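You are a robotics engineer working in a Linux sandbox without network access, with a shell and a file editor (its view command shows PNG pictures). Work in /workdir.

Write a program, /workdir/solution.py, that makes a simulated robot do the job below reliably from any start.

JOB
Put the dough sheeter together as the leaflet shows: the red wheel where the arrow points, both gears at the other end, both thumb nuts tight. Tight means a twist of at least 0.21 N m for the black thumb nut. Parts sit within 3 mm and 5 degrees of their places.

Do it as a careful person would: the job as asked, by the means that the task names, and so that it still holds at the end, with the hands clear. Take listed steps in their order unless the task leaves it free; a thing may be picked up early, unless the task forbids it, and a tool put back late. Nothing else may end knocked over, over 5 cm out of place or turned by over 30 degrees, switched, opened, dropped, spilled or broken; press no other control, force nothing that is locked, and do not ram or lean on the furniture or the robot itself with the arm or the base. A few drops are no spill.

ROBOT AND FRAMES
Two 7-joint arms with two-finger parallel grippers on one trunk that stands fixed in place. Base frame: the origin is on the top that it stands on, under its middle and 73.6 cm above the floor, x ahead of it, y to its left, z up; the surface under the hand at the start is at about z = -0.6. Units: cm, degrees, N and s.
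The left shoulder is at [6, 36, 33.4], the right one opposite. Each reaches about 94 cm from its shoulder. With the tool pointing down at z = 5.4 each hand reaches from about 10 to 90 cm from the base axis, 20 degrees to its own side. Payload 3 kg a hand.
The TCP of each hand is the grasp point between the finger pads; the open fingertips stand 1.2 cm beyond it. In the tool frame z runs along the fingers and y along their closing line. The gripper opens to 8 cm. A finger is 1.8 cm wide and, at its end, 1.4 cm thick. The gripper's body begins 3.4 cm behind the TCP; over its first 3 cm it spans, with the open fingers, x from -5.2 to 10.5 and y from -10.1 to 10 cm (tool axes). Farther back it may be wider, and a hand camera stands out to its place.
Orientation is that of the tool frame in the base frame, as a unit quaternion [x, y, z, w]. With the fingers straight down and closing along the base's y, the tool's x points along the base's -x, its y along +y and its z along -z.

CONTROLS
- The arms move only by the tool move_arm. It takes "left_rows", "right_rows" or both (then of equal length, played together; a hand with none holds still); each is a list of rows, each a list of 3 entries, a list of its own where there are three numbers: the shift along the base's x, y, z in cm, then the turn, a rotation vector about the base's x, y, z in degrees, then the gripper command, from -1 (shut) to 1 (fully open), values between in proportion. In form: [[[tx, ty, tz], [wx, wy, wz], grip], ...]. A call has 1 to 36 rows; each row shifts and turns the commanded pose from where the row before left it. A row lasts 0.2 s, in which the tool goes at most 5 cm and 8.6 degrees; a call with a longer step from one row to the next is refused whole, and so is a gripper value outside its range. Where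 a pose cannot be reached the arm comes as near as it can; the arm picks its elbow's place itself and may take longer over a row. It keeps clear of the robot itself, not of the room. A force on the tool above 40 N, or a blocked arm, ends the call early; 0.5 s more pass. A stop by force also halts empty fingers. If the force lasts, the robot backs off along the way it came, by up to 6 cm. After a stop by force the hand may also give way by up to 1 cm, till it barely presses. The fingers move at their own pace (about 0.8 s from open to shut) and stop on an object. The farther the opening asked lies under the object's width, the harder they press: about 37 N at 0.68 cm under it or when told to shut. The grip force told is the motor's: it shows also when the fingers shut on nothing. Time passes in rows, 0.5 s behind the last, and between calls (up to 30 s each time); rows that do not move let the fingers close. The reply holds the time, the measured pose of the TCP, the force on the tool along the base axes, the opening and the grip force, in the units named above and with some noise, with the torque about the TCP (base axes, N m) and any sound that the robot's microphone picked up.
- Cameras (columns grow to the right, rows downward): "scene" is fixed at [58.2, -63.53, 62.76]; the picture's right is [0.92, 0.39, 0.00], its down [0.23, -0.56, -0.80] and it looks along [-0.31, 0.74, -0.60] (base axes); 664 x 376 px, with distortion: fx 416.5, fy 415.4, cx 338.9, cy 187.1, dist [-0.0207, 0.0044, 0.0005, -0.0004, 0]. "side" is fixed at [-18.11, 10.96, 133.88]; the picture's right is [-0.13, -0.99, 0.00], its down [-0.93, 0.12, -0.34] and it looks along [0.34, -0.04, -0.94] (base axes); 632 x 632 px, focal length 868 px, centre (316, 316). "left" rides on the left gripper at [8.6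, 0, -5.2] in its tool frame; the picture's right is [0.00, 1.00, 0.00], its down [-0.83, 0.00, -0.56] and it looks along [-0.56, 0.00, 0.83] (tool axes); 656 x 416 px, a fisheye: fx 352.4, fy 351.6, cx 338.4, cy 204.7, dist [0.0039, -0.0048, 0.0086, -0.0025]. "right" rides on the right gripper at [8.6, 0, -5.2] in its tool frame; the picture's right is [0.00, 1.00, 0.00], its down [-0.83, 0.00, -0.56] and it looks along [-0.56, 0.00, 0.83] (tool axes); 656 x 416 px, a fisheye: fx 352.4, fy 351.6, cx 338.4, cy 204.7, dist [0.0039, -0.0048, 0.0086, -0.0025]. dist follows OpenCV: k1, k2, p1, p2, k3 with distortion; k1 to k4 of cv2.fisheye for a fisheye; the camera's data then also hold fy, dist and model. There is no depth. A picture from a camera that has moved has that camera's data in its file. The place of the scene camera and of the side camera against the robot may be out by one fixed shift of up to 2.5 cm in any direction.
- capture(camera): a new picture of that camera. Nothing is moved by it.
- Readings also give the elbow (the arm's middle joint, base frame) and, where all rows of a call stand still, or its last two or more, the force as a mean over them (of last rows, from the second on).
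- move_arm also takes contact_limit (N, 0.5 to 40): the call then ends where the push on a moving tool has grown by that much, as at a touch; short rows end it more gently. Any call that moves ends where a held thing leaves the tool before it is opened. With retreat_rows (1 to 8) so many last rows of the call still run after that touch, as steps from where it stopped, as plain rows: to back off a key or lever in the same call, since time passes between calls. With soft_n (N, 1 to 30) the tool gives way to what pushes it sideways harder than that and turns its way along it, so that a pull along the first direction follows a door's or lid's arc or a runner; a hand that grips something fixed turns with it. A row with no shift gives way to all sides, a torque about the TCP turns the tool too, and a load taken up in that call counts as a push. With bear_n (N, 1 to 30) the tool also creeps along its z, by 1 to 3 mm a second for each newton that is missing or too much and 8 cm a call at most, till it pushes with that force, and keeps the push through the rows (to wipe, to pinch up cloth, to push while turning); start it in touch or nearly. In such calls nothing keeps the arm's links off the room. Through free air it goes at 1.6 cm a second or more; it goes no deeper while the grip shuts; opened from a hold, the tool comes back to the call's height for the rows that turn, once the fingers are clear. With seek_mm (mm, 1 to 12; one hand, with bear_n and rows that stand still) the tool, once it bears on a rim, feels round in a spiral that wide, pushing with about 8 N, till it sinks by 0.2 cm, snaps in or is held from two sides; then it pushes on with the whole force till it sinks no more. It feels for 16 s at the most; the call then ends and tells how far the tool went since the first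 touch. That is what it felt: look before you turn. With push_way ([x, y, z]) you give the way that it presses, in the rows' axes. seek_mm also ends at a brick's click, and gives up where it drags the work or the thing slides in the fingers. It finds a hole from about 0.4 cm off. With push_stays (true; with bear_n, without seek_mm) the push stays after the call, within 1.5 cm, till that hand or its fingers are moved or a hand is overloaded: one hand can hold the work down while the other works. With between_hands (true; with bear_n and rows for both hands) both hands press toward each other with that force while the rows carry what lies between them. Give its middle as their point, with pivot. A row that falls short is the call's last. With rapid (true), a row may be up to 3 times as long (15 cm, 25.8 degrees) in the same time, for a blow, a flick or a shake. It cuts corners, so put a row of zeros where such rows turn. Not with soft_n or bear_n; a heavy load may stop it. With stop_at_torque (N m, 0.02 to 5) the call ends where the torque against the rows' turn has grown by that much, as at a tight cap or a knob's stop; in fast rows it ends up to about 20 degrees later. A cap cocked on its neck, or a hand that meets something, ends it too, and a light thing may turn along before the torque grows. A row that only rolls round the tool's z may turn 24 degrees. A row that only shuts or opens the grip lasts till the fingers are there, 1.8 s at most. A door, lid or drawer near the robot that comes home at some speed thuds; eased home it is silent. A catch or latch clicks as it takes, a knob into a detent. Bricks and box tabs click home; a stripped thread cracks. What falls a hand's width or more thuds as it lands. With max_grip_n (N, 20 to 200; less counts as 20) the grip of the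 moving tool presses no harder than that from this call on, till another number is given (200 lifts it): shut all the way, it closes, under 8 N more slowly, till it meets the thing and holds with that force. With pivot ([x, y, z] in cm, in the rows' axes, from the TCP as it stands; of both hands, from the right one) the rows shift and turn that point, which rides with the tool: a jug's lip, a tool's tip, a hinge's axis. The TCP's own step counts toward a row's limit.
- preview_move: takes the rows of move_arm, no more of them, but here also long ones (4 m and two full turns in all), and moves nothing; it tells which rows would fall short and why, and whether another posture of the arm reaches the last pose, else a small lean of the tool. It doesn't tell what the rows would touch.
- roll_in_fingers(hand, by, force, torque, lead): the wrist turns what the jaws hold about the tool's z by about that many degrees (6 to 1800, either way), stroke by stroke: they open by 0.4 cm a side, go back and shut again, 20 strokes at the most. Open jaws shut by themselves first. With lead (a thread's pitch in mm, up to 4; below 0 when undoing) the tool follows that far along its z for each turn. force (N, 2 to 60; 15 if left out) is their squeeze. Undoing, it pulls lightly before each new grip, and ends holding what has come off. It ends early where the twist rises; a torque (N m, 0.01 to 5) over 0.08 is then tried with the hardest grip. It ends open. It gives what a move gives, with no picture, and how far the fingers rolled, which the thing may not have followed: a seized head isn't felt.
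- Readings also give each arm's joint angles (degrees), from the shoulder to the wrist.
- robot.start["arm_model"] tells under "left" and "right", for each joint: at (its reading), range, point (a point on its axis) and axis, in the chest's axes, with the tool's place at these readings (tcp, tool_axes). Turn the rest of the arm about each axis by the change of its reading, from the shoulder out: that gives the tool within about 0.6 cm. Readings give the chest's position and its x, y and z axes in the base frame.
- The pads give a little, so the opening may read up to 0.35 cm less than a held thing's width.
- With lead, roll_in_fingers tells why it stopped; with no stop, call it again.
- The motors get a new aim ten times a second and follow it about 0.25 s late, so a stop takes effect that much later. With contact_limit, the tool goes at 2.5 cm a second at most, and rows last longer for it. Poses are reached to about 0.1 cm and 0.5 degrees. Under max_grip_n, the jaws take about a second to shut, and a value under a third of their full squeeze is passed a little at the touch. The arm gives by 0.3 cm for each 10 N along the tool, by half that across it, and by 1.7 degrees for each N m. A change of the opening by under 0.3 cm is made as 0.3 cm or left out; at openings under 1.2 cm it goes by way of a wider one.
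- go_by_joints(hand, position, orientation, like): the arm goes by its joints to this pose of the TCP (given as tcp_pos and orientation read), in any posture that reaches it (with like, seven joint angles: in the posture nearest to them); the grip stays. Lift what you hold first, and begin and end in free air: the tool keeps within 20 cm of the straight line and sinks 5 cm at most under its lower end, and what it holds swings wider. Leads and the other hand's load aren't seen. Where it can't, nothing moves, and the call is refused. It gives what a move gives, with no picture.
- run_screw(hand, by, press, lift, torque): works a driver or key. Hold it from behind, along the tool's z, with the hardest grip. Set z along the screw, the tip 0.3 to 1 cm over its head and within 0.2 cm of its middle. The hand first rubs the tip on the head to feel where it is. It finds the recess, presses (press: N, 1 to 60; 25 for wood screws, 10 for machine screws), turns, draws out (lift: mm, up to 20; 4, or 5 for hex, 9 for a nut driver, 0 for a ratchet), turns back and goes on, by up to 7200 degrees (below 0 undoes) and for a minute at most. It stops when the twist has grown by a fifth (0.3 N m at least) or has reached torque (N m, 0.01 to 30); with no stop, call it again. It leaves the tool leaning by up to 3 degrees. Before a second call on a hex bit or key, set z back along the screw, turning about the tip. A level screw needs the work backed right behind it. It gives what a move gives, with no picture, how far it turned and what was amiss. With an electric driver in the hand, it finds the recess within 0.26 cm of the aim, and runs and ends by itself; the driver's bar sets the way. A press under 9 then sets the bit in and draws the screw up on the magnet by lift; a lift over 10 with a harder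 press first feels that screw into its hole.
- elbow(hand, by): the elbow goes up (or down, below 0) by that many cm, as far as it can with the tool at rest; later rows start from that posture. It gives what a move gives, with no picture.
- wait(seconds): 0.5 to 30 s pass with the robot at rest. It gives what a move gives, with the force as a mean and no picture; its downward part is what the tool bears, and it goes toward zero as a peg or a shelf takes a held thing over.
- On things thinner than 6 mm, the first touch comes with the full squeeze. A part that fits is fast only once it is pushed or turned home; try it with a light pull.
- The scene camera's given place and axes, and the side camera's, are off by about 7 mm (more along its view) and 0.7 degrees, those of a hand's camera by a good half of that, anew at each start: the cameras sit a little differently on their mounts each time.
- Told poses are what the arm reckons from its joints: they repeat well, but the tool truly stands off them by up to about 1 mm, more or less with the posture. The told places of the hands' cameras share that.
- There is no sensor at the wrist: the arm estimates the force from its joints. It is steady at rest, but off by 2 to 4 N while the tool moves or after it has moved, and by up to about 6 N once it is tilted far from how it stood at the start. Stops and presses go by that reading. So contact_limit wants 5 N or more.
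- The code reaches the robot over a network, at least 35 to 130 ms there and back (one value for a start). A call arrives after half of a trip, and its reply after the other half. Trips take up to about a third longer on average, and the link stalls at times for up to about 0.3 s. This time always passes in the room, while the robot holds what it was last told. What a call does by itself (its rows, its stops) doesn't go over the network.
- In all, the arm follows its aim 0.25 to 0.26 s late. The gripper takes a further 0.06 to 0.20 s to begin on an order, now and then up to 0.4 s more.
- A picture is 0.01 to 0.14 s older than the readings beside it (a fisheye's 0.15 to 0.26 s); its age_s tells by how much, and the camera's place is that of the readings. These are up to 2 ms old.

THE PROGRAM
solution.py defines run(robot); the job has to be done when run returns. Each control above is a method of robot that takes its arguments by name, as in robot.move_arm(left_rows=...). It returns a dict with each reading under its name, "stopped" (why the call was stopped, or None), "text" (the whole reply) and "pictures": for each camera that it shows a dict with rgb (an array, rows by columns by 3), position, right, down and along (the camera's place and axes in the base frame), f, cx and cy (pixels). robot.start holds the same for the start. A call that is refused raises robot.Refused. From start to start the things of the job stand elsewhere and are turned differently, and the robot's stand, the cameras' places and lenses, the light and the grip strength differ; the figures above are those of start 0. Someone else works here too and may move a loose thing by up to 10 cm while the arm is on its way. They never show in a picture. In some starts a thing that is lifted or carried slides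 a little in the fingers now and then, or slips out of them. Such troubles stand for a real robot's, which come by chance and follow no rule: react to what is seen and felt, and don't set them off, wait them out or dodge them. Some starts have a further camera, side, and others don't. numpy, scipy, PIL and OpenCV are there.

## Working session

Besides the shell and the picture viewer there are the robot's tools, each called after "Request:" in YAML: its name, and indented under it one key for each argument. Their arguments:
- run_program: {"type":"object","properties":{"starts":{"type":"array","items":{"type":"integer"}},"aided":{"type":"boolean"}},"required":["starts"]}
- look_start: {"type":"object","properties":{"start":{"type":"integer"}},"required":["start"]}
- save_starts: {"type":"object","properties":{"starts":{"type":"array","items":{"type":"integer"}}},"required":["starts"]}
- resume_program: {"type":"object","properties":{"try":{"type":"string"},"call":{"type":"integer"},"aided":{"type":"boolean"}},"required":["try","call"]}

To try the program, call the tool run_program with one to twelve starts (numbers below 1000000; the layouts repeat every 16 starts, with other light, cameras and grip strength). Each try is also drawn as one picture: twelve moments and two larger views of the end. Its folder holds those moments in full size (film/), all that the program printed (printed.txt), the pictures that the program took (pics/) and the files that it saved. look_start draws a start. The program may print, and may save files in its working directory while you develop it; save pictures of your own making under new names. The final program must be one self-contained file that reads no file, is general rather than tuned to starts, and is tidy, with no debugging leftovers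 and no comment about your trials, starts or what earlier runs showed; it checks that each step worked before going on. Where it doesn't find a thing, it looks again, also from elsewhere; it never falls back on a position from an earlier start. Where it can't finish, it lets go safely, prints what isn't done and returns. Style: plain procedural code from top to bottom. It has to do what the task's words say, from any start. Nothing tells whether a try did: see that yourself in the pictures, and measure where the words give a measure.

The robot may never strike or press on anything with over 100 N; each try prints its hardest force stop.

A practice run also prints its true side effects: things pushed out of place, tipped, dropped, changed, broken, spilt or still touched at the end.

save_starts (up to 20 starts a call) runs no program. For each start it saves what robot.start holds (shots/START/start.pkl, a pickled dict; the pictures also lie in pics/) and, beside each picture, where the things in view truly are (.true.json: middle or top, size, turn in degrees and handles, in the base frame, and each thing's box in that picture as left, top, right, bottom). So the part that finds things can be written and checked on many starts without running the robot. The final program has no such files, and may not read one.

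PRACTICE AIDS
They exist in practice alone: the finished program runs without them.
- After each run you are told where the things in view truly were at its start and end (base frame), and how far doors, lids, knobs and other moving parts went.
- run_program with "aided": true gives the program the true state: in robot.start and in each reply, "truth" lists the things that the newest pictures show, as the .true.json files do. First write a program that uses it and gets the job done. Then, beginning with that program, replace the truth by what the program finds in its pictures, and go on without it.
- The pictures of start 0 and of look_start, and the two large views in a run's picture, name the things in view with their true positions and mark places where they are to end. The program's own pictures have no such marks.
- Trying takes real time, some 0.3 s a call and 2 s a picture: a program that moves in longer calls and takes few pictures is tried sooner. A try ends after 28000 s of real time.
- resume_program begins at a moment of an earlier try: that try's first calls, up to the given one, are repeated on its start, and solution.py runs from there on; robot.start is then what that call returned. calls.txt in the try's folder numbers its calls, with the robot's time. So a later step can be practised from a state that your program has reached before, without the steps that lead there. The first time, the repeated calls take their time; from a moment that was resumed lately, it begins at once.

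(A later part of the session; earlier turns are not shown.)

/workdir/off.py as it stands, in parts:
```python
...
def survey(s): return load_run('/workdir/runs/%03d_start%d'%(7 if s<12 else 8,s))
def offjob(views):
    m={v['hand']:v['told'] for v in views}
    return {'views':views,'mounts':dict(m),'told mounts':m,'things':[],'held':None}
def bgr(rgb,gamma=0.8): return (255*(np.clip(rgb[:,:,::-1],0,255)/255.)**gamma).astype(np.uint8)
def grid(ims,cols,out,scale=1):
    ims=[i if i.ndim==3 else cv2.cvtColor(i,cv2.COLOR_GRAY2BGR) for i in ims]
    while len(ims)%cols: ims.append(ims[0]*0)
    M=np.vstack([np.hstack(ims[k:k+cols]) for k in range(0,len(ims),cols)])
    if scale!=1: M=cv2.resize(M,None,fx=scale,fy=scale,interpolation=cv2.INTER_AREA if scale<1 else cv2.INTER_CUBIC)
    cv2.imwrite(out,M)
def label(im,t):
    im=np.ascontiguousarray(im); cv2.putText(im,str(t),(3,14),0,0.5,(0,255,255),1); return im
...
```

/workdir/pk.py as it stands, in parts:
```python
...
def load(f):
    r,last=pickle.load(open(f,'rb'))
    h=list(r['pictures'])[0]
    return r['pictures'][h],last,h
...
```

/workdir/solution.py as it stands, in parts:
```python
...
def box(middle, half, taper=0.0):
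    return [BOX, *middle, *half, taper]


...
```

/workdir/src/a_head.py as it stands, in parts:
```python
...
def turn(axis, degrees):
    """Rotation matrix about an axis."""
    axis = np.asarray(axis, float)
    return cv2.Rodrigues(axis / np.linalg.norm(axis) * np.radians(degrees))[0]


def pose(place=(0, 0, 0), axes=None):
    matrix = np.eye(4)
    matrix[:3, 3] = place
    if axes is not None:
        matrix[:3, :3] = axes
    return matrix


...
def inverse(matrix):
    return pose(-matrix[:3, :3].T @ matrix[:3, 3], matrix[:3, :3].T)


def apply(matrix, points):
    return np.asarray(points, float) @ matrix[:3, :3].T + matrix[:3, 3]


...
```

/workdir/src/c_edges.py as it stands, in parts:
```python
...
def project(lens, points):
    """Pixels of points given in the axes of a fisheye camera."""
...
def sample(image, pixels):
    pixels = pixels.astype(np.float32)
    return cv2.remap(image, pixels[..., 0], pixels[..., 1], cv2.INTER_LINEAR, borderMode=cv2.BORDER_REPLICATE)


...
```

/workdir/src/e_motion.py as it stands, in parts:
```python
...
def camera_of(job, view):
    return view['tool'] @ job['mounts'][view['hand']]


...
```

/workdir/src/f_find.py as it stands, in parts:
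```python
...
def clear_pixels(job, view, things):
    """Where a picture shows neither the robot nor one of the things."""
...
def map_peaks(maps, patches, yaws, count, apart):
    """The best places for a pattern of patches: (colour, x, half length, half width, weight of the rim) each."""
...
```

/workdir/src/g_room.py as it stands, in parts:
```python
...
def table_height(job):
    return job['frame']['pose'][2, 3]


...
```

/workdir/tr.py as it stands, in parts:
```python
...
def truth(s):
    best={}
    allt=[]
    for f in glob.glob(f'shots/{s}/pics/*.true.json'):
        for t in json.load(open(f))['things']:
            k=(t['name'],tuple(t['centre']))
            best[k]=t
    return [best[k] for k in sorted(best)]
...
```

```bash
cd /workdir; cat src/f_find.py src/g_room.py; cat off.py dbg.py t_survey.py build.sh
```

```text
# ---------------------------------------------------------------- colours seen from above

CELL = 0.25
GRID = np.stack(np.meshgrid(np.arange(-10, 85, CELL), np.arange(-75, 90, CELL), indexing='ij'), -1)


def tints(rgb):
    """Redness, yellowness and lightness."""
    red, green, blue = np.moveaxis(np.log(rgb.astype(np.float32) + 6), -1, 0)
    return np.stack([red - green, (red + green) / 2 - blue, (red + green + blue) / 3], -1)


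def set_white(job, hand):
    """The grey fingers give a camera's colour cast, and the table the tint of the wood."""
    views = [view for view in job['views'] if view['hand'] == hand]
    fingers = surface_points(finger_solids(views[0]['opening']), 0.3)
    pixels = project(views[0]['lens'], apply(inverse(job['mounts'][hand]), fingers[fingers[:, 2] < -0.5]))
    pixels = pixels[None, pixels[:, 1] < views[0]['rgb'].shape[0] - 4]
    white = np.median([tints(sample(view['rgb'], pixels))[0] for view in views], (0, 1)) * (1, 1, 0)
    seen = np.concatenate([tints(view['rgb'][::8, ::8]).reshape(-1, 3) for view in views]) - white
    job['white'][hand], job['wood'][hand] = white, np.median(seen[(seen[:, 1] > 0.1) & (seen[:, 0] > 0)], 0)


def ramp(values, low, high):
    return np.clip((values - low) / (high - low), 0, 1)


def colour_share(job, view, colour):
    """For each pixel, how well it matches a colour."""
    red, yellow, light = np.moveaxis(tints(cv2.blur(view['rgb'], (3, 3))) - job['white'][view['hand']], -1, 0)
    wood = job['wood'][view['hand']]
    grey = ramp(yellow, 0.75 * wood[1], 0.35 * wood[1]) * ramp(np.abs(red - 0.01), 0.14, 0.07)
    return {'green': lambda: ramp(red, -0.06, -0.16),
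            'red': lambda: ramp(red, 0.4, 0.65),
            'brass': lambda: ramp(yellow - wood[1], 0.15, 0.45) * ramp(red, 0.7, 0.5),
            'white': lambda: grey * ramp(light - wood[2], -0.15, 0.25),
            'black': lambda: grey * ramp(light - wood[2], 0.45, 0.1) * ramp(yellow, -0.2, -0.1),
            'steel': lambda: grey,
            'wood': lambda: ramp(yellow + red, 0, 1.2 * (wood[0] + wood[1]))}[colour]()


def blot(mask, view, points):
    """Blanks the outline of points given in the camera's axes."""
    points = points[points[:, 2] > 0.3 * np.linalg.norm(points, axis=1)]
    if len(points):
        cv2.fillConvexPoly(mask, cv2.convexHull(project(view['lens'], points).astype(np.int32)), 0)


def clear_pixels(job, view, things):
    """Where a picture shows neither the robot nor one of the things."""
    mask = np.ones(view['rgb'].shape[:2], np.float32)
    mask[[0, -1]] = mask[:, [0, -1]] = 0
    back = inverse(camera_of(job, view))
    groups = [(view['tool'], finger_solids(view['opening']), 1)] + [(view['tool'] @ at, solids, 1) for at, solids in HAND_BODY[:1]]
    groups += [(at, solids[solids[:, 3] + solids[:, 6] > 1], 1) for at, solids in ROBOT_FIXED]
    groups += [(thing['pose'], thing['model']['solids'][thing['kind'] == 'frame':], thing['scale']) for thing in things]
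    for at, solids, scale in groups:
        for solid in solids[solids[:, 0] != HOLE]:
            blot(mask, view, apply(back @ at, scale * solid_hull(solid)))
    return cv2.erode(mask, np.ones((5, 5), np.uint8))


def solid_hull(solid):
    angle = np.linspace(0, 2 * np.pi, 16, endpoint=False)
    ring = np.c_[np.cos(angle), np.sin(angle)]
    ring = ring / np.abs(ring).max(1, keepdims=True) if solid[0] == BOX else ring
    spots = np.concatenate([np.c_[ring, np.full(16, end)] for end in (-1, 0, 1)])
    return solid[1:4] + solid[4:7] * np.roll(spots, 1 if solid[0] == ROD_X else 0, 1)


def from_above(job, views, colours, height, things):
    """Maps of the colours on a level plane, from all views that see it past the things."""
    cells = np.dstack([GRID[::4, ::4], np.full(GRID[::4, ::4].shape[:2], height)])
    rows, columns = (np.indices(GRID.shape[:2]) / 4).astype(np.float32)
    total, weights = 0, 0.02
    for view in views:
        points = apply(inverse(camera_of(job, view)), cells)
        span = np.linalg.norm(points, axis=-1)
        worth = (30 / np.maximum(span, 30)) ** 2 * ((camera_of(job, view)[2, 3] - height) / span) ** 3
        coarse = np.dstack([project(view['lens'], points), worth]).astype(np.float32)
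        fine = cv2.remap(coarse, columns, rows, cv2.INTER_LINEAR, borderMode=cv2.BORDER_REPLICATE)
        weight = sample(clear_pixels(job, view, things), fine) * fine[..., 2]
        total = total + np.array([sample(colour_share(job, view, colour), fine) for colour in colours]) * weight
        weights = weights + weight
    return dict(zip(colours, total / weights))


def map_peaks(maps, patches, yaws, count, apart):
    """The best places for a pattern of patches: (colour, x, half length, half width, weight of the rim) each."""
    reach = int(max(abs(x) + length + width for _, x, length, width, _ in patches) / CELL) + 6
    spots = np.moveaxis(np.indices((2 * reach + 1,) * 2) - reach, 0, -1) * CELL
    scores = []
    for yaw in yaws:
        local, score = spots @ turn(Z, yaw)[:2, :2], 0
        for colour, x, length, width, rim_weight in patches:
            out = (np.abs(local - (x, 0)) - (length, width)).max(-1)
            inside, rim = out < 0, (out > 0.4) & (out < 1.4)
            kernel = inside / inside.sum() - rim_weight * rim / rim.sum()
            score = score + cv2.filter2D(maps[colour], -1, kernel.astype(np.float32))
        scores.append(score / len(patches))
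    best, which = np.max(scores, 0), np.argmax(scores, 0)
    peaks = []
    for _ in range(count):
        cell = np.unravel_index(best.argmax(), best.shape)
        peaks.append((best[cell], GRID[cell], yaws[which[cell]]))
        best[np.linalg.norm(GRID - GRID[cell], axis=-1) < apart] = -1
    return peaks


# ---------------------------------------------------------------- fitting things to pictures

def edge_maps(view):
    """How near each pixel is to a colour step, for eight directions of the step."""
    if 'edges' not in view:
        across, down = (cv2.Sobel(view['image'], -1, *order) / 4 for order in ((1, 0), (0, 1)))
        xx, yy, xy = (across * across).sum(-1), (down * down).sum(-1), (across * down).sum(-1)
        slope = np.sqrt(xx + yy)
        strength = np.clip((slope - view['grain']) / (slope + 4 * view['grain']), 0, 1)
        doubled = np.arctan2(2 * xy, xx - yy)
        layers = [strength * np.maximum(np.cos(doubled - index * np.pi / 4), 0) ** 2 for index in range(8)]
        view['edges'] = np.array([255 * cv2.GaussianBlur(cv2.dilate(layer, np.ones((3, 3), np.uint8)), (0, 0), 1.2)
                                  for layer in layers], np.uint8)
    return view['edges']


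def screens_in(job, view, things):
    """What may hide a thing in a view: the fingers and the given things."""
    back = inverse(camera_of(job, view))
    return ([(finger_solids(view['opening']) + np.r_[0, 0, 0, 0, 0.15, 0.15, 0.15, 0], back @ view['tool'], 1)]
            + [(thing['model']['solids'], back @ thing['pose'], thing['scale']) for thing in things])


def screening(job, view, thing):
    """The known things that lie near the line of sight to a thing."""
    eye = camera_of(job, view)[:3, 3]
    line = np.linspace(eye, thing['pose'][:3, 3], 30)
    size = np.linalg.norm(model_points(thing['model']), axis=1).max() + 1
    return [other for other in lying_things(job, [thing]) if other['kind'] not in ('board', 'rest') and
            inside_distance(other['model']['solids'], apply(inverse(other['pose']), line) / other['scale']).min() < size]


def best_views(job, views, thing, count):
    """The views that show most of a thing, from differing sides."""
    worth, ways = [], []
    for view in views:
        camera = camera_of(job, view)
        way = camera[:3, 3] - thing['pose'][:3, 3]
        screens = screens_in(job, view, screening(job, view, thing))
        seen = visible_edges(view, thing['model'], inverse(camera) @ thing['pose'], thing['scale'], screens)
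        worth.append(len(seen['points']) ** 2 / max(np.linalg.norm(way), 18))
        ways.append(unit(way))
    worth, ways, chosen = np.array(worth), np.array(ways), []
    floor = 0.06 * worth.max()
    while len(chosen) < count and worth.max() > floor:
        chosen.append(worth.argmax())
        worth *= np.clip(np.linalg.norm(ways - ways[chosen[-1]], axis=1) * 2 + 0.3, 0, 1)
        worth[chosen] = 0
    return [views[index] for index in chosen]


def best_poses(job, views, thing, poses, span, count):
    """Of the poses, each shifted within a span, those whose outlines lie best on the pictures' edges."""
    shifts = np.stack(np.meshgrid(*[np.linspace(-half, half, 2 * int(np.ceil(half / 0.25)) + 1) for half in span]),
                      -1).reshape(-1, 3)
    total, samples = np.zeros((len(poses), len(shifts))), np.full((len(poses), 1), 10.0)
    for view in views:
        back, maps = inverse(camera_of(job, view)), edge_maps(view)
        screens = screens_in(job, view, screening(job, view, thing))
        for index, at in enumerate(poses):
            edges = visible_edges(view, thing['model'], back @ at, thing['scale'], screens)
            some = slice(None, None, 1 + len(edges['points']) // 120)
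            points = apply(back @ at, edges['points'][some] * thing['scale'])
            pixels, normal = edges['pixels'][some], edges['normal'][some]
            slope = np.stack([project(view['lens'], points + way) - pixels for way in back[:3, :3].T], -1)
            column, row = np.moveaxis(np.rint(pixels[..., None] + slope @ shifts.T).astype(int), 1, 0)
            layer = np.rint(np.arctan2(normal[:, 1], normal[:, 0]) * 8 / np.pi).astype(int) % 8
            total[index] += maps[layer[:, None], row.clip(0, maps.shape[1] - 1), column.clip(0, maps.shape[2] - 1)].sum(0)
            samples[index] += len(points)
    score = total / samples
    return [shifted(poses[index], shifts[score[index].argmax()]) for index in np.argsort(-score.max(1))[:count]]


def fit_thing(job, views, thing, at, spread=(1, 1, 1, 15, 15, 15), reaches=(6, 4, 3, 2)):
    """A thing's pose that fits the views, from a first guess, and the share of its edges that were found."""
    backs = [inverse(camera_of(job, view)) for view in views]
    sights = [(view, thing['model'], screens_in(job, view, screening(job, view, thing))) for view in views]
    values, share, _ = fit_edges(sights, lambda six: [(back @ at @ nudge(six), thing['scale']) for back in backs],
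                                 np.zeros(6), spread, reaches)
    return at @ nudge(values), share


def calibrate(job, views, reaches):
    """Fits the frame's pose and size, and how the cameras truly sit on the hands."""
    frame = job['frame']
    start = frame['pose']
    told = job['told mounts']
    before = [np.r_[off[:3, 3], rotation_vector(off[:3, :3])]
              for off in (inverse(told[hand]) @ job['mounts'][hand] for hand in HANDS)]

    def unpack(values):
        mounts = {hand: told[hand] @ nudge(before[side] + values[7 + 6 * side:13 + 6 * side])
                  for side, hand in enumerate(HANDS)}
        return start @ nudge(values[:6]), frame['scale'] + values[6] / 10, mounts

    def place(values):
        at, scale, mounts = unpack(values)
        return [(inverse(view['tool'] @ mounts[view['hand']]) @ at, scale) for view in views]

    sights = [(view, frame['model'], screens_in(job, view, [])) for view in views]
    spread = [1, 1, 1, 0.1, 0.1, 3, 0.4] + [0.15, 0.15, 0.3, 0.3, 0.3, 0.3] * 2
    values, share, _ = fit_edges(sights, place, np.zeros(19), spread, reaches)
    frame['pose'], frame['scale'], job['mounts'] = unpack(values)
    return share


# ---------------------------------------------------------------- the frame and the room

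def find_frame(job):
    """Finds the frame in the first pictures; tells whether its edges fit."""
    views, best = job['views'], (0, None, None, None)
    green = from_above(job, views, ['green'], 0.4, [])
    (_, place, yaw), = map_peaks(green, [('green', 0, 9.5, 8, 0.5)], range(-180, 0, 6), 1, 10)
    frame = job['frame'] = make_thing('frame', pose((*place, -0.4), turn(Z, yaw)), 1.0)
    job['things'] = [frame]
    near = best_views(job, views, frame, 12)
    poses = [frame['pose'] @ pose(axes=turn(Z, quarter + off)) for quarter in (0, 90) for off in range(-9, 10, 3)]
    for scale in (0.94, 1.0, 1.06, 0.88, 1.12):
        frame['scale'], job['mounts'] = scale, dict(job['told mounts'])
        frame['pose'], = best_poses(job, near[:6], frame, poses, (2, 2, 0.75), 1)
        share = calibrate(job, near, (12, 8, 5, 4, 3, 2))
        if share > best[0]:
            best = share, frame['pose'], frame['scale'], job['mounts']
        if share > 0.48:
            break
    _, frame['pose'], frame['scale'], job['mounts'] = best
    return best[0] > 0.36


def table_height(job):
    return job['frame']['pose'][2, 3]


def on_table(job, margin):
    """Which cells of the maps lie within the walls."""
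    return (job['bounds'][1:, 3] - GRID @ job['bounds'][1:, :2].T).min(-1) > margin


def find_walls(job, wood):
    """Takes each edge of the table, but the robot's own, for a wall."""
    bounds = [[0, 0, -1, -table_height(job)]]
    for bearing, nearest in ((0, 62), (90, 40), (-90, 40)):
        best = 0, None, None
        for angle in bearing + np.arange(-15, 15.1, 0.5):
            normal = turn(Z, angle)[:, 0]
            offsets = np.maximum(GRID @ normal[:2], 0).ravel()
            profile = np.bincount((offsets / CELL).astype(int), wood.ravel())
            step = np.convolve(profile, np.r_[-np.ones(6), np.ones(6)], 'same')
            step[:int(nearest / CELL)] = step[-20:] = 0
            if step.max() > best[0]:
                best = step.max(), normal, step.argmax() * CELL
        bounds.append([*best[1], max(best[2], 36 * abs(best[1][1]) + 15)])
    job['bounds'] = np.array(bounds)


def find_leaflet(job, wood):
    """The leaflet hides the wood behind the frame and leans away from the robot."""
    bare = (1 - wood) * on_table(job, 1) * (GRID[..., 0] > job['frame']['pose'][0, 3] + 8)
    best = 0, None
    for _, place, yaw in map_peaks({'bare': bare}, [('bare', 0, 20.5, 6, 0.8)], range(-120, -59, 3), 4, 3):
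        for scale in (0.96, 1.0, 1.04):
            poses = [pose((*place, table_height(job)), turn(Z, yaw + off)) @ pose((0, -6, 0), turn(X, LEAFLET_LEAN))
                     @ pose((0, 15.3 * scale, 0)) for off in range(-6, 7, 2)]
            sheet = make_thing('leaflet', poses[3], scale, SHEET)
            views = best_views(job, job['views'], sheet, 6)
            at, share = fit_thing(job, views, sheet, best_poses(job, views, sheet, poses, (3, 4, 0), 1)[0],
                                  (1, 1, 1, 0.1, 0.1, 2), (8, 5, 3))
            if share > best[0]:
                best = share, make_thing('leaflet', at, scale, LEAFLET)
        if best[0] > 0.5:
            break
    job['things'].append(best[1])
    return best[0]
"""Offline helpers: exec all of src, load saved views."""
import glob,os,sys,time,pickle
exec(''.join(open(f).read() for f in sorted(glob.glob('/workdir/src/*.py'))))
np.set_printoptions(precision=2,suppress=True,linewidth=200)
from tr import truth
def debug(*w): print(*w)
def keep_view(job,view,p): view['name']='x'
def load_view(f):
    small,hand,mount,opening,clock,joints=pickle.load(open(f,'rb')); p=dict(small); p['rgb']=cv2.imdecode(p['rgb'],1)
    v=make_view(p,hand,mount,opening); v['name']=os.path.basename(f)[:-4]; v['told']=mount; v['joints']=joints; v['clock']=clock; return v
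def load_run(d): return [load_view(f) for f in sorted(glob.glob(d+'/v*.pkl'))]
def survey(s): return load_run('/workdir/runs/%03d_start%d'%(7 if s<12 else 8,s))
def offjob(views):
    m={v['hand']:v['told'] for v in views}
    return {'views':views,'mounts':dict(m),'told mounts':m,'things':[],'held':None}
def bgr(rgb,gamma=0.8): return (255*(np.clip(rgb[:,:,::-1],0,255)/255.)**gamma).astype(np.uint8)
def grid(ims,cols,out,scale=1):
    ims=[i if i.ndim==3 else cv2.cvtColor(i,cv2.COLOR_GRAY2BGR) for i in ims]
    while len(ims)%cols: ims.append(ims[0]*0)
    M=np.vstack([np.hstack(ims[k:k+cols]) for k in range(0,len(ims),cols)])
    if scale!=1: M=cv2.resize(M,None,fx=scale,fy=scale,interpolation=cv2.INTER_AREA if scale<1 else cv2.INTER_CUBIC)
    cv2.imwrite(out,M)
def label(im,t):
    im=np.ascontiguousarray(im); cv2.putText(im,str(t),(3,14),0,0.5,(0,255,255),1); return im
def overlay(job,view,things,sc=1,crop=None,colour=(255,0,255),focus=0):
    im=cv2.resize(bgr(view['rgb'],0.7),None,fx=sc,fy=sc,interpolation=cv2.INTER_CUBIC); back=inverse(camera_of(job,view))
    for t in things:
        e=visible_edges(view,t['model'],back@t['pose'],t['scale'],[])
        for p in e['pixels']: cv2.circle(im,tuple(np.round((p+0.5)*sc-0.5).astype(int)),1 if sc>1.5 else 0,colour,-1)
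    if crop:
        c=project(view['lens'],apply(back,things[focus]['pose'][:3,3]))*sc
        im=cv2.getRectSubPix(im,crop,tuple(map(float,np.round(np.clip(c,-500,4000)))))
    return label(im,view.get('name',''))


import pickle as _pickle, time as _time
np.set_printoptions(precision=2, suppress=True, linewidth=200)
_T0 = _time.time()


def debug(*words):
    with open('log.txt', 'a') as out:
        print('[%5.0f %5.0f]' % (_time.time() - _T0, _time.process_time()), *words, file=out)


def keep_view(job, view, picture):
    job['count'] = job.get('count', 0) + 1
    view['name'] = 'v%03d' % job['count']
    small = dict(picture)
    small['rgb'] = cv2.imencode('.png', picture['rgb'])[1]
    _pickle.dump((small, view['hand'], job['told mounts'][view['hand']], view['opening'], job['reply']['clock'],
                  {h: joints_now(job, h) for h in HANDS}), open(view['name'] + '.pkl', 'wb'))


SURVEY = [((42, 14, 42), (30, 6, 0)), ((24, 12, 42), (36, 2, 0)), ((22, 22, 42), (13, 16, 0)),
          ((28, 38, 42), (26, 46, 0)), ((44, 38, 42), (48, 46, 0)), ((44, 22, 42), (56, 24, 0))]


def begin(robot):
    job = {'robot': robot, 'reply': robot.start, 'things': [], 'held': None, 'chance': np.random.default_rng(0),
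           'arms': {hand: make_arm(robot.start, hand) for hand in HANDS}, 'grip': dict.fromkeys(HANDS, 1.0),
           'hand points': group_points(HAND_BODY, 2.2), 'robot points': group_points(ROBOT_FIXED, 1.0),
           'bounds': np.array([[0, 0, -1, -28], [1, 0, 0, 66], [0, 1, 0, 52], [0, -1, 0, 52.0]])}
    job['aim'] = {hand: tool_now(job, hand) for hand in HANDS}
    job['told mounts'] = {}
    for hand in HANDS:
        told = make_view(robot.start['pictures'][hand], hand, pose(), 8)['tool']
        job['told mounts'][hand] = inverse(tool_now(job, hand)) @ told
    job['mounts'] = dict(job['told mounts'])
    return job


def run(robot):
    job = begin(robot)
    debug(job['told mounts'], len(job['hand points']), len(job['robot points']))
    for hand, side in (('right', -1), ('left', 1)):
        take_turn(job, hand)
        scene = surroundings(job, hand)
        for eye, target in SURVEY:
            view = look_from(job, hand, np.multiply(eye, (1, side, 1)), np.multiply(target, (1, side, 1)), scene)
            debug(hand, eye, view and view['name'], joints_now(job, hand))
#!/bin/bash
# build.sh [extra files]: src/*.py + dbg.py + extras -> solution.py
cd /workdir; cat src/*.py dbg.py "$@" > solution.py; python3 -m py_compile solution.py && echo built $(wc -l < solution.py)
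```

```bash
cd /workdir; cat tr.py t9.py t8.py; python3 tr.py | head -60; cat dev.py | head -60
```

```text
import json,glob,pickle
def truth(s):
    best={}
    allt=[]
    for f in glob.glob(f'shots/{s}/pics/*.true.json'):
        for t in json.load(open(f))['things']:
            k=(t['name'],tuple(t['centre']))
            best[k]=t
    return [best[k] for k in sorted(best)]
if __name__=='__main__':
  for s in range(16):
    st=pickle.load(open(f'shots/{s}/start.pkl','rb'))
    print('==',s,st['left_tcp_pos'],st['right_tcp_pos'],list(st['pictures']))
    for t in truth(s):
        print('  ',t['name'][:12].ljust(12),*t['centre'],'|',*t['size'],'|',t['yaw'],t['tilt'],'|',*t['foot_top_z'])
exec(open('/workdir/off.py').read())
ims=[];res={}
def sharp(job,V,h):
    cells=np.dstack([GRID,np.full(GRID.shape[:2],h)]); tot=0;W=0.02
    for v in V:
        p=apply(inverse(camera_of(job,v)),cells); span=np.linalg.norm(p,axis=-1); px=project(v['lens'],p)
        w=sample(clear_pixels(job,v,job['things']),px)*(span<62)
        im=sample(cv2.GaussianBlur(v['image'],(0,0),0.7),px); hp=np.clip(im-cv2.GaussianBlur(im,(0,0),2.0),-.04,.04)
        tot=tot+hp*w[...,None]; W=W+w
    return tot/W[...,None]
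for s in range(16):
    t0=time.time()
    V=survey(s); job=offjob(V); job['white']={}; job['wood']={}
    for h in HANDS: set_white(job,h)
    ok=find_frame(job); t1=time.time(); fr=job['frame']
    wood=from_above(job,V,['wood'],table_height(job),job['things'])['wood']
    find_walls(job,wood); sh=find_leaflet(job,wood); t2=time.time(); 
    lf=[t for t in truth(s) if 'leaflet' in t['name']][0]; L=job['things'][1]
    print(s,ok,'leaf',round(sh,2),L['pose'][:3,3]-lf['centre'],round(heading(L['pose'][:3,0])-lf['yaw'],1),round(np.degrees(np.arccos(L['pose'][2,2])),1),L['scale'],round(lf['size'][0]/40.9,2),'t',round(t1-t0,1),round(t2-t1,1))
    res[s]={k:job[k] for k in ('mounts','things','frame','white','wood','bounds')}
    if s in (0,2,6,8,10,14):
        z=lf['foot_top_z'][0]
        a,b=sharp(job,V,z),sharp(job,V,z+1.0)
        ea,eb=(cv2.GaussianBlur((x**2).sum(-1),(0,0),3)+1e-5 for x in (a,b))
        for im in (128+b*4000,128+90*np.log(eb/ea)): ims.append(label(np.clip(im,0,255).astype(np.uint8)[::-1,::-1][60:340,60:560],s))
pickle.dump(res,open('rooms.pkl','wb'))
grid(ims,4,'/workdir/v/b.png')
exec(open('/workdir/off.py').read())
ims=[];res={}
for s in range(16):
    t0=time.time()
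    V=survey(s); job=offjob(V); job['white']={}; job['wood']={}
    for h in HANDS: set_white(job,h)
    m=from_above(job,V,['green'],0.4,[])
    (sc,xy,yaw),=map_peaks(m,[('green',0,9.5,8,0.5)],list(range(-180,0,6)),1,10)
    t1=time.time()
    fr=make_thing('frame',pose((*xy,-0.4),turn(Z,yaw)),1.0); job['frame']=fr; job['things']=[fr]
    vs=best_views(job,V,fr,5)
    best=[]
    for scale in (0.92,0.96,1.0,1.04,1.08):
        fr['scale']=scale
        at,=best_poses(job,vs,fr,[fr['pose']@pose(axes=turn(Z,a)) for a in range(-12,13,3)],(1.2,1.2,0.75),1)
        at,sh=fit_thing(job,vs,fr,at,(1,1,1,.1,.1,3),(5,3)); best.append((sh,scale,at))
    sh0,fr['scale'],fr['pose']=max(best,key=lambda b:b[0])
    t2=time.time()
    vs=best_views(job,V,fr,12)
    sh=calibrate(job,vs,(8,5,4,3,2))
    br=[t for t in truth(s) if 'bridge' in t['name']][0]; lf=[t for t in truth(s) if 'leaflet' in t['name']][0]
    print(s,round(float(sc),2),xy,yaw,'|',np.array([b[0] for b in best]),round(sh,2),len(vs),fr['pose'][:3,3],round(heading(fr['pose'][:3,0]),1),round(fr['scale'],3),'true',round(br['size'][0]/17.03,3),lf['foot_top_z'][0],'leaf',apply(inverse(fr['pose']),lf['centre']),lf['yaw'],[ (inverse(job['told mounts'][h])@job['mounts'][h])[:3,3] for h in HANDS],'t',round(t1-t0,1),round(t2-t1,1),round(time.time()-t2,1))
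    res[s]=(fr['pose'],fr['scale'],job['mounts'])
pickle.dump(res,open('frames.pkl','wb'))
== 0 [51.6, 37.07, 33.38] [61.27, -12.52, 40.59] ['scene', 'right', 'left', 'side']
   black thumb  3.6 21.1 0.2 | 3.0 3.0 1.5 | 140.0 0 | -0.6 0.9
   black thumb  28.9 19.2 1.2 | 3.0 3.0 1.5 | -11.0 0 | 0.5 2.0
   brass block  18.6 8.8 0.5 | 2.3 2.8 2.2 | 43.0 0 | -0.6 1.6
   brass block  27.7 6.9 1.3 | 2.3 2.8 2.2 | -144.0 0 | 0.2 2.4
   brass block  35.3 -3.7 1.3 | 2.3 2.8 2.2 | 33.0 0 | 0.2 2.4
   brass block  41.0 18.8 1.6 | 2.3 2.8 2.2 | 91.0 0 | 0.5 2.7
   green bridge 39.4 32.2 2.7 | 17.0 5.9 2.8 | 90.0 0 | 1.3 4.2
   leaflet      60.9 -2.7 12.3 | 40.9 18.8 25.9 | -91.0 0 | -0.6 25.3
   plain roller 33.8 -24.1 4.4 | 17.6 4.1 4.1 | -96.0 4 | 2.2 6.5
   sheeter part 33.7 29.1 0.4 | 23.0 22.7 1.9 | -82.0 0 | -0.6 1.3
   wheel roller 13.4 -9.2 2.4 | 21.8 7.3 7.3 | 93.0 5 | -2.2 7.0
   white feed p 44.2 -19.1 0.6 | 11.3 5.7 2.4 | -78.0 0 | -0.6 1.8
   white feed p 46.4 -2.6 0.6 | 11.3 5.7 2.4 | 83.0 0 | -0.6 1.8
== 1 [48.48, 17.84, 36.96] [54.7, -33.71, 35.54] ['scene', 'right', 'left', 'side']
   black thumb  28.6 26.3 1.6 | 2.9 2.9 1.4 | 77.0 0 | 0.9 2.4
   black thumb  49.4 -0.1 0.7 | 2.9 2.9 1.4 | 170.0 0 | 0.0 1.4
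   brass block  14.2 3.9 1.0 | 2.2 2.7 2.1 | -116.0 0 | 0.0 2.1
   brass block  17.1 -5.7 1.0 | 2.2 2.7 2.1 | 6.0 0 | 0.0 2.1
   brass block  24.7 19.0 2.0 | 2.2 2.7 2.1 | -36.0 0 | 0.9 3.0
   brass block  38.8 31.6 2.0 | 2.2 2.7 2.1 | -149.0 0 | 0.9 3.0
   green bridge 35.4 19.0 3.0 | 16.0 5.5 2.7 | 62.0 0 | 1.7 4.3
   leaflet      62.7 -11.5 13.4 | 42.4 19.5 26.8 | -92.0 0 | 0.0 26.8
   plain roller 29.5 -40.4 4.7 | 16.6 3.9 3.9 | -120.0 4 | 2.6 6.7
   sheeter part 29.1 21.9 0.8 | 23.8 20.2 1.7 | -103.0 0 | 0.0 1.7
   wheel roller 27.0 -20.5 2.8 | 20.6 6.9 6.9 | 173.0 5 | -1.5 7.1
   white feed p 43.2 -36.3 1.1 | 10.7 5.3 2.3 | -124.0 0 | 0.0 2.3
   white feed p 58.3 20.7 1.1 | 10.7 5.3 2.3 | 78.0 0 | 0.0 2.3
== 2 [59.39, 14.93, 40.4] [48.32, -35.86, 30.5] ['scene', 'right', 'left', 'side']
   black thumb  46.7 20.5 0.4 | 3.0 3.0 1.5 | 154.0 0 | -0.4 1.1
   black thumb  46.8 7.6 0.4 | 3.0 3.0 1.5 | -91.0 0 | -0.4 1.1
   brass block  22.5 4.6 0.7 | 2.3 2.8 2.2 | 124.0 0 | -0.4 1.8
   brass block  22.8 -0.2 0.7 | 2.3 2.8 2.2 | 0.0 0 | -0.4 1.8
   brass block  36.7 6.8 0.7 | 2.3 2.8 2.2 | -147.0 0 | -0.4 1.8
   brass block  37.6 -2.3 1.5 | 2.3 2.8 2.2 | -106.0 0 | 0.4 2.6
   green bridge 15.0 7.6 1.0 | 16.7 5.8 2.8 | 88.0 0 | -0.4 2.4
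   leaflet      63.1 -6.5 13.0 | 42.5 19.5 26.8 | -90.0 0 | -0.4 26.4
   plain roller 30.1 -32.9 4.5 | 17.3 4.0 4.0 | -68.0 4 | 2.4 6.6
   roller rest  26.1 -35.2 2.1 | 18.9 15.9 5.1 | -68.0 0 | -0.4 4.7
   wheel roller 22.1 -14.5 3.0 | 21.5 7.2 7.2 | -13.0 19 | -2.8 8.8
   white feed p 53.9 -38.7 0.8 | 11.1 5.6 2.4 | 17.0 0 | -0.4 2.0
   white feed p 56.3 20.8 0.8 | 11.1 5.6 2.4 | 134.0 0 | -0.4 2.0
== 3 [44.74, 33.66, 32.25] [48.26, -5.24, 37.96] ['scene', 'right', 'left', 'side']
   black thumb  29.9 30.4 1.4 | 3.1 3.1 1.5 | -41.0 0 | 0.6 2.2
   black thumb  35.9 38.2 1.4 | 3.1 3.1 1.5 | 156.0 0 | 0.6 2.2
   brass block  6.8 15.2 0.8 | 2.3 2.8 2.2 | 108.0 0 | -0.3 1.9
   brass block  16.0 26.2 0.8 | 2.3 2.8 2.2 | -115.0 0 | -0.3 1.9
   brass block  28.8 48.0 0.8 | 2.3 2.8 2.2 | 49.0 0 | -0.3 1.9
   brass block  39.9 28.2 1.7 | 2.3 2.8 2.2 | 139.0 0 | 0.6 2.9
   green bridge 40.6 16.5 2.0 | 17.1 5.9 2.8 | -180.0 0 | 0.6 3.5
   leaflet      62.6 1.2 12.4 | 40.4 18.5 25.5 | -90.0 0 | -0.3 25.2
   plain roller 33.5 -28.6 4.6 | 17.7 4.1 4.1 | -106.0 4 | 2.5 6.8
   sheeter part 32.3 27.9 0.5 | 22.7 19.6 1.8 | -92.0 0 | -0.3 1.4
   wheel roller 17.8 -2.8 2.7 | 22.0 7.3 7.3 | 122.0 32 | -3.3 8.6
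   white feed p 47.8 -27.5 0.9 | 11.4 5.7 2.4 | -37.0 0 | -0.3 2.1
   white feed p 54.1 29.1 0.9 | 11.4 5.7 2.4 | 108.0 0 | -0.3 2.1
== 4 [63.64, 15.24, 30.04] [57.58, -27.53, 32.66] ['scene', 'right', 'left', 'side']
   black thumb  12.3 24.7 0.1 | 3.0 3.0 1.5 | 15.0 0 | -0.7 0.8
   black thumb  19.2 -8.8 0.1 | 3.0 3.0 1.5 | -115.0 0 | -0.7 0.8
   brass block  15.1 3.0 0.4 | 2.3 2.8 2.2 | 5.0 0 | -0.7 1.5
import pickle,glob,os,sys,time
import numpy as np, cv2
np.set_printoptions(precision=3,suppress=True,linewidth=170)
BOX,ROD_X,ROD_Z,HOLE=0,1,2,3
exec(open('src/a_head.py').read()); exec(open('src/c_edges.py').read())
def box(c,h,t=0): return [BOX,*c,*h,t]
def rodx(x0,x1,r,y=0,z=0): return [ROD_X,(x0+x1)/2,y,z,abs(x1-x0)/2,r,r,0]
def rodz(x,y,z0,z1,r,kind=ROD_Z): return [kind,x,y,(z0+z1)/2,r,r,(z1-z0)/2,0]
AX=np.array([[0,1,0],[-0.8268,0,-0.5625],[-0.5625,0,0.8268]]).T; AX=Rotation.from_matrix(AX).as_matrix()
TOLD={'left':pose([8.505,0.02,-5.113],AX),'right':pose([8.588,-0.105,-5.08],AX)}
def V(f):
    r,last=pickle.load(open(f,'rb')); h=list(r['pictures'])[0]
    v=make_view(r['pictures'][h],h,TOLD[h],last[h+'_gripper_width']); v['name']=os.path.basename(f)[:-4]; return v
def overlay(view,items,sc=3,crop=None,gamma=0.7):
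    im=(255*(view['rgb'][:,:,::-1]/255.)**gamma).astype(np.uint8)
    im=cv2.resize(im,None,fx=sc,fy=sc,interpolation=cv2.INTER_CUBIC); allp=[]
    for solids,seen,s in items:
        e=visible_edges(view,{'solids':solids,'spacing':0.15},seen,s,[])
        for p in e['pixels']: cv2.circle(im,tuple(np.round((p+0.5)*sc-0.5).astype(int)),1,(255,0,255),-1)
        allp.append(e['pixels'])
    if crop:
        p=np.concatenate(allp); c=((p.min(0)+p.max(0))/2*sc) if len(p) else np.array(im.shape[1::-1])/2
        im=cv2.getRectSubPix(im,crop,tuple(map(float,np.round(c))))
    cv2.putText(im,view.get('name',''),(3,14),0,0.5,(0,255,255),1)
    return im
def grid(ims,cols,out):
    ims=list(ims)
    while len(ims)%cols: ims.append(ims[0]*0)
    cv2.imwrite(out,np.vstack([np.hstack(ims[k:k+cols]) for k in range(0,len(ims),cols)]))
def fit_dims(views,build,x0,spread,seen_of,reaches=(10,7,5,3,3,2,2),spacing=0.3,screens=lambda v,x:[]):
    """build(x)->solids, seen_of(view,x)->pose in camera"""
    from scipy.optimize import least_squares
    x0=np.array(x0,float); x=x0.copy(); spread=np.array(spread,float)
    for reach in reaches:
        m={'solids':build(x),'spacing':spacing}
        E=[(v,visible_edges(v,m,seen_of(v,x),1,screens(v,x))) for v in views]; E=[(v,e) for v,e in E if len(e['points'])]
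        off,st=(np.concatenate(p) for p in zip(*[edge_candidates(v,e,reach) for v,e in E]))
        def res(x):
            s=build(x)
            return np.concatenate([((project(v['lens'],apply(seen_of(v,x),solid_points(s,e['owner'],e['spots'])))-e['pixels'])*e['normal']).sum(1) for v,e in E])
        J=np.array([res(x+d)/1e-4 for d in np.eye(len(x))*1e-4]).T
        ch=np.zeros(len(x))
        for w in np.geomspace(reach*0.6,max(0.6,reach*0.2),8):
            miss=off-(J@ch)[:,None]; pull=st*np.exp(-0.5*(miss/w)**2); pull=pull/(pull.sum(1,keepdims=True)+0.15)*st/max(w,1)**2
            N=J.T@(J*pull.sum(1)[:,None])+np.diag(spread**-2.)
            ch+=np.linalg.solve(N,J.T@(pull*miss).sum(1)+(x0-x-ch)/spread**2)
        x=x+ch
        miss=off-(J@ch)[:,None]; share=np.mean((np.sqrt(st)*np.exp(-0.5*(miss/0.8)**2)).max(1))
    print('share',round(share,3),'n',len(off))
    return x,np.sqrt(np.diag(np.linalg.inv(N)))
```

View /workdir/start0/pics/000_scene.png

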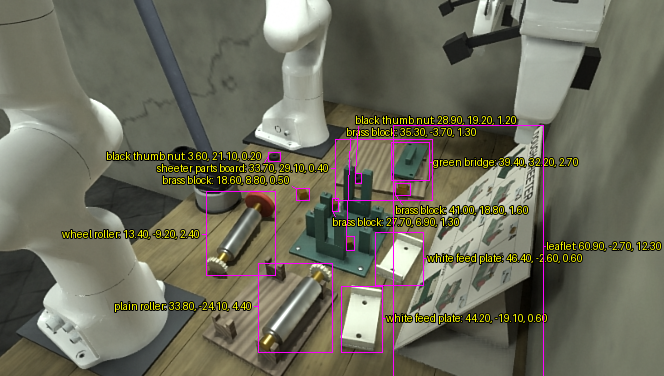

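View /workdir/start0/pics/000_side.png

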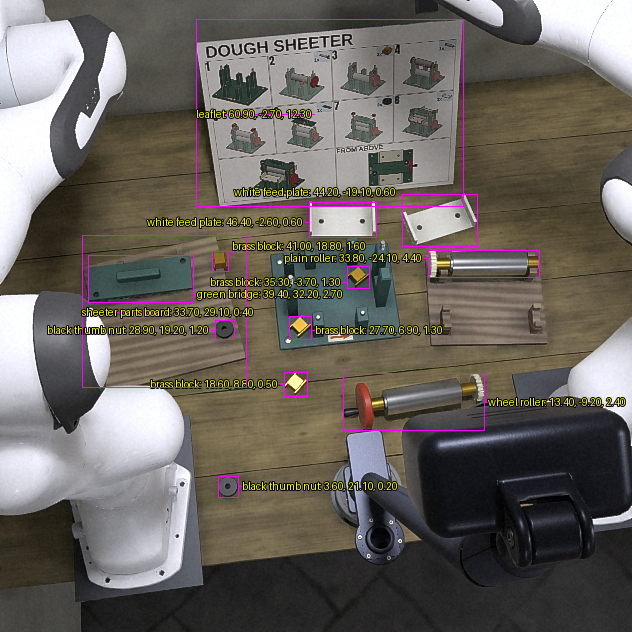

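```bash
cd /workdir; python3 - <<'E'
import re
s=open('src/g_room.py').read()
s=s.replace("""    for _, place, yaw in map_peaks({'bare': bare}, [('bare', 0, 20.5, 6, 0.8)], range(-120, -59, 3), 4, 3):
        for scale in (0.96, 1.0, 1.04):
            poses = [pose((*place, table_height(job)), turn(Z, yaw + off)) @ pose((0, -6, 0), turn(X, LEAFLET_LEAN))
""","""    patches = [('bare', 4, 4, 20.5, 0.4), ('wood', -2, 1.5, 20.5, 0)]
    for _, place, yaw in map_peaks({'bare': bare, 'wood': wood}, patches, range(-30, 31, 3), 4, 3):
        for scale in (0.96, 1.0, 1.04):
            poses = [pose((*place, table_height(job)), turn(Z, yaw + off - 90) @ turn(X, LEAFLET_LEAN))
""")
open('src/g_room.py','w').write(s)
E
sed -i 's/if s in (0,2,6,8,10,14):/if s in (0,):/; s/^grid.*//' t9.py; time python3 t9.py
```

```text
0 True leaf 0.58 [-1.37 -0.06  0.86] -0.5 57.7 1.0 1.0 t 2.4 1.4
1 True leaf 0.64 [-1.25  0.03  0.52] 0.5 57.7 1.04 1.04 t 2.2 1.3
2 True leaf 0.68 [-1.34 -0.02  0.7 ] 0.0 57.7 1.04 1.04 t 2.1 1.4
3 True leaf 0.56 [-1.43 -0.76 -0.01] -0.1 57.6 0.96 0.99 t 2.2 1.4
4 True leaf 0.59 [-1.47 -0.15  0.93] -0.2 57.6 1.0 1.0 t 2.2 1.4
5 True leaf 0.68 [-1.13  0.02  0.08] 0.2 57.5 1.0 1.0 t 2.1 1.4
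6 True leaf 0.63 [-1.21 -0.1  -0.03] 0.1 57.5 0.96 0.97 t 2.1 1.3
7 True leaf 0.52 [-1.24  0.23  0.39] -0.3 57.6 1.04 1.03 t 2.1 1.7
8 True leaf 0.5 [-1.06  0.62  0.78] 0.2 57.7 1.0 0.97 t 2.1 2.5
9 True leaf 0.53 [-1.1  -0.17 -0.53] -0.3 57.5 1.0 1.01 t 2.3 1.4
10 True leaf 0.6 [-1.34 -0.09 -0.2 ] 0.3 57.6 0.96 0.98 t 2.1 1.5
11 True leaf 0.67 [-1.05  0.05  0.28] 0.1 57.6 1.04 1.03 t 2.2 1.3
12 True leaf 0.51 [-1.04 -0.72  1.01] -0.1 57.6 1.0 0.98 t 2.2 1.4
13 True leaf 0.58 [-1.33  0.23  0.56] 0.0 57.6 1.04 1.04 t 2.2 1.4
14 True leaf 0.53 [-1.35  0.25 -0.04] 0.1 57.5 0.96 0.98 t 2.3 1.4
15 True leaf 0.53 [-1.47 -0.84  0.13] -0.3 57.5 0.96 0.99 t 2.2 1.4
real	0m59.860s
user	1m7.333s
sys	0m2.047s
```

```bash
cd /workdir; cat >> off.py <<'E'
def roomjob(s):
    V=survey(s); job=offjob(V); job.update(pickle.load(open('/workdir/rooms.pkl','rb'))[s]); return job
def mosaic(job,V,h,things,cell=0.125,box=(0,70,-55,65)):
    G=np.stack(np.meshgrid(np.arange(box[0],box[1],cell),np.arange(box[2],box[3],cell),indexing='ij'),-1)
    cells=np.dstack([G,np.full(G.shape[:2],h)]); tot=0; W=1e-9
    for v in V:
        p=apply(inverse(camera_of(job,v)),cells); span=np.linalg.norm(p,axis=-1); px=project(v['lens'],p)
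        w=sample(clear_pixels(job,v,things),px)*((camera_of(job,v)[2,3]-h)/span)**12*(40/span)**2
        im=sample(v['rgb'],px).astype(np.float32); tot=tot+im*w[...,None]; W=W+w
    return (tot/W[...,None])[::-1,::-1]
E
cat > t10.py <<'E'
exec(open('/workdir/off.py').read())
ims=[]
for s in (0,5,8,9):
    job=roomjob(s); ims.append(label(bgr(mosaic(job,job['views'],table_height(job)+1.0,[])),s))
grid(ims,2,'v/b.png')
for s in range(16):
    for t in truth(s):
        if 'rest' in t['name'] or 'board' in t['name'] or 'plain' in t['name']: print(s,t['name'],t['centre'],t['size'],t['yaw'],t['tilt'],t['foot_top_z'])
E
python3 t10.py
```

```text
0 plain roller [33.8, -24.1, 4.4] [17.6, 4.1, 4.1] -96.0 4 [2.2, 6.5]
0 sheeter parts board [33.7, 29.1, 0.4] [23.0, 22.7, 1.9] -82.0 0 [-0.6, 1.3]
1 plain roller [29.5, -40.4, 4.7] [16.6, 3.9, 3.9] -120.0 4 [2.6, 6.7]
1 sheeter parts board [29.1, 21.9, 0.8] [23.8, 20.2, 1.7] -103.0 0 [0.0, 1.7]
2 plain roller [30.1, -32.9, 4.5] [17.3, 4.0, 4.0] -68.0 4 [2.4, 6.6]
2 roller rest [26.1, -35.2, 2.1] [18.9, 15.9, 5.1] -68.0 0 [-0.4, 4.7]
3 plain roller [33.5, -28.6, 4.6] [17.7, 4.1, 4.1] -106.0 4 [2.5, 6.8]
3 sheeter parts board [32.3, 27.9, 0.5] [22.7, 19.6, 1.8] -92.0 0 [-0.3, 1.4]
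4 plain roller [36.7, -24.9, 4.2] [17.2, 4.0, 4.0] -58.0 4 [2.0, 6.3]
4 roller rest [33.2, -27.9, 1.8] [18.8, 15.8, 5.0] -58.0 0 [-0.7, 4.4]
5 plain roller [35.1, -23.0, 4.6] [16.5, 3.8, 3.8] -103.0 4 [2.5, 6.6]
6 plain roller [34.5, -17.2, 4.3] [18.3, 4.3, 4.3] -96.0 4 [2.0, 6.6]
7 plain roller [38.7, -17.3, 4.5] [16.9, 3.9, 3.9] -63.0 4 [2.4, 6.6]
8 plain roller [31.2, -25.8, 4.3] [17.9, 4.2, 4.2] -101.0 4 [2.1, 6.5]
8 sheeter parts board [34.2, 34.1, 0.2] [24.3, 21.5, 1.9] -95.0 0 [-0.8, 1.1]
9 plain roller [36.8, -14.7, 4.5] [17.5, 4.1, 4.1] -87.0 4 [2.4, 6.7]
9 roller rest [32.2, -15.6, 2.2] [19.2, 16.1, 5.1] -87.0 0 [-0.4, 4.8]
9 sheeter parts board [25.4, 38.9, 0.6] [23.0, 21.1, 1.9] -84.0 0 [-0.4, 1.5]
10 plain roller [41.1, -17.2, 4.4] [18.6, 4.3, 4.3] -110.0 4 [2.1, 6.7]
10 sheeter parts board [33.1, 42.3, 0.1] [24.3, 21.3, 1.8] -94.0 0 [-0.8, 1.0]
11 plain roller [22.2, -16.6, 4.7] [17.0, 4.0, 4.0] -74.0 4 [2.6, 6.8]
11 sheeter parts board [35.9, 30.2, 0.8] [22.6, 21.2, 1.7] -94.0 0 [-0.1, 1.6]
12 plain roller [36.7, -27.3, 4.3] [16.8, 3.9, 3.9] -79.0 4 [2.2, 6.3]
12 sheeter parts board [30.8, 23.3, 0.4] [22.7, 21.7, 1.7] -85.0 0 [-0.5, 1.3]
13 plain roller [36.7, -25.4, 4.1] [16.2, 3.8, 3.8] -103.0 4 [2.1, 6.1]
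13 roller rest [32.5, -25.1, 1.9] [17.7, 14.9, 4.7] -103.0 0 [-0.5, 4.3]
13 sheeter parts board [34.5, 27.1, 0.5] [22.0, 20.0, 1.9] -90.0 0 [-0.5, 1.4]
14 plain roller [29.7, -15.8, 4.1] [17.0, 4.0, 4.0] -110.0 4 [2.0, 6.2]
14 sheeter parts board [31.6, 42.9, 0.2] [22.6, 22.3, 1.7] -69.0 0 [-0.7, 1.1]
15 plain roller [42.7, -22.6, 4.5] [18.1, 4.2, 4.2] -65.0 4 [2.3, 6.8]
15 sheeter parts board [29.1, 36.3, 0.3] [24.3, 20.8, 1.7] -103.0 0 [-0.6, 1.1]
```

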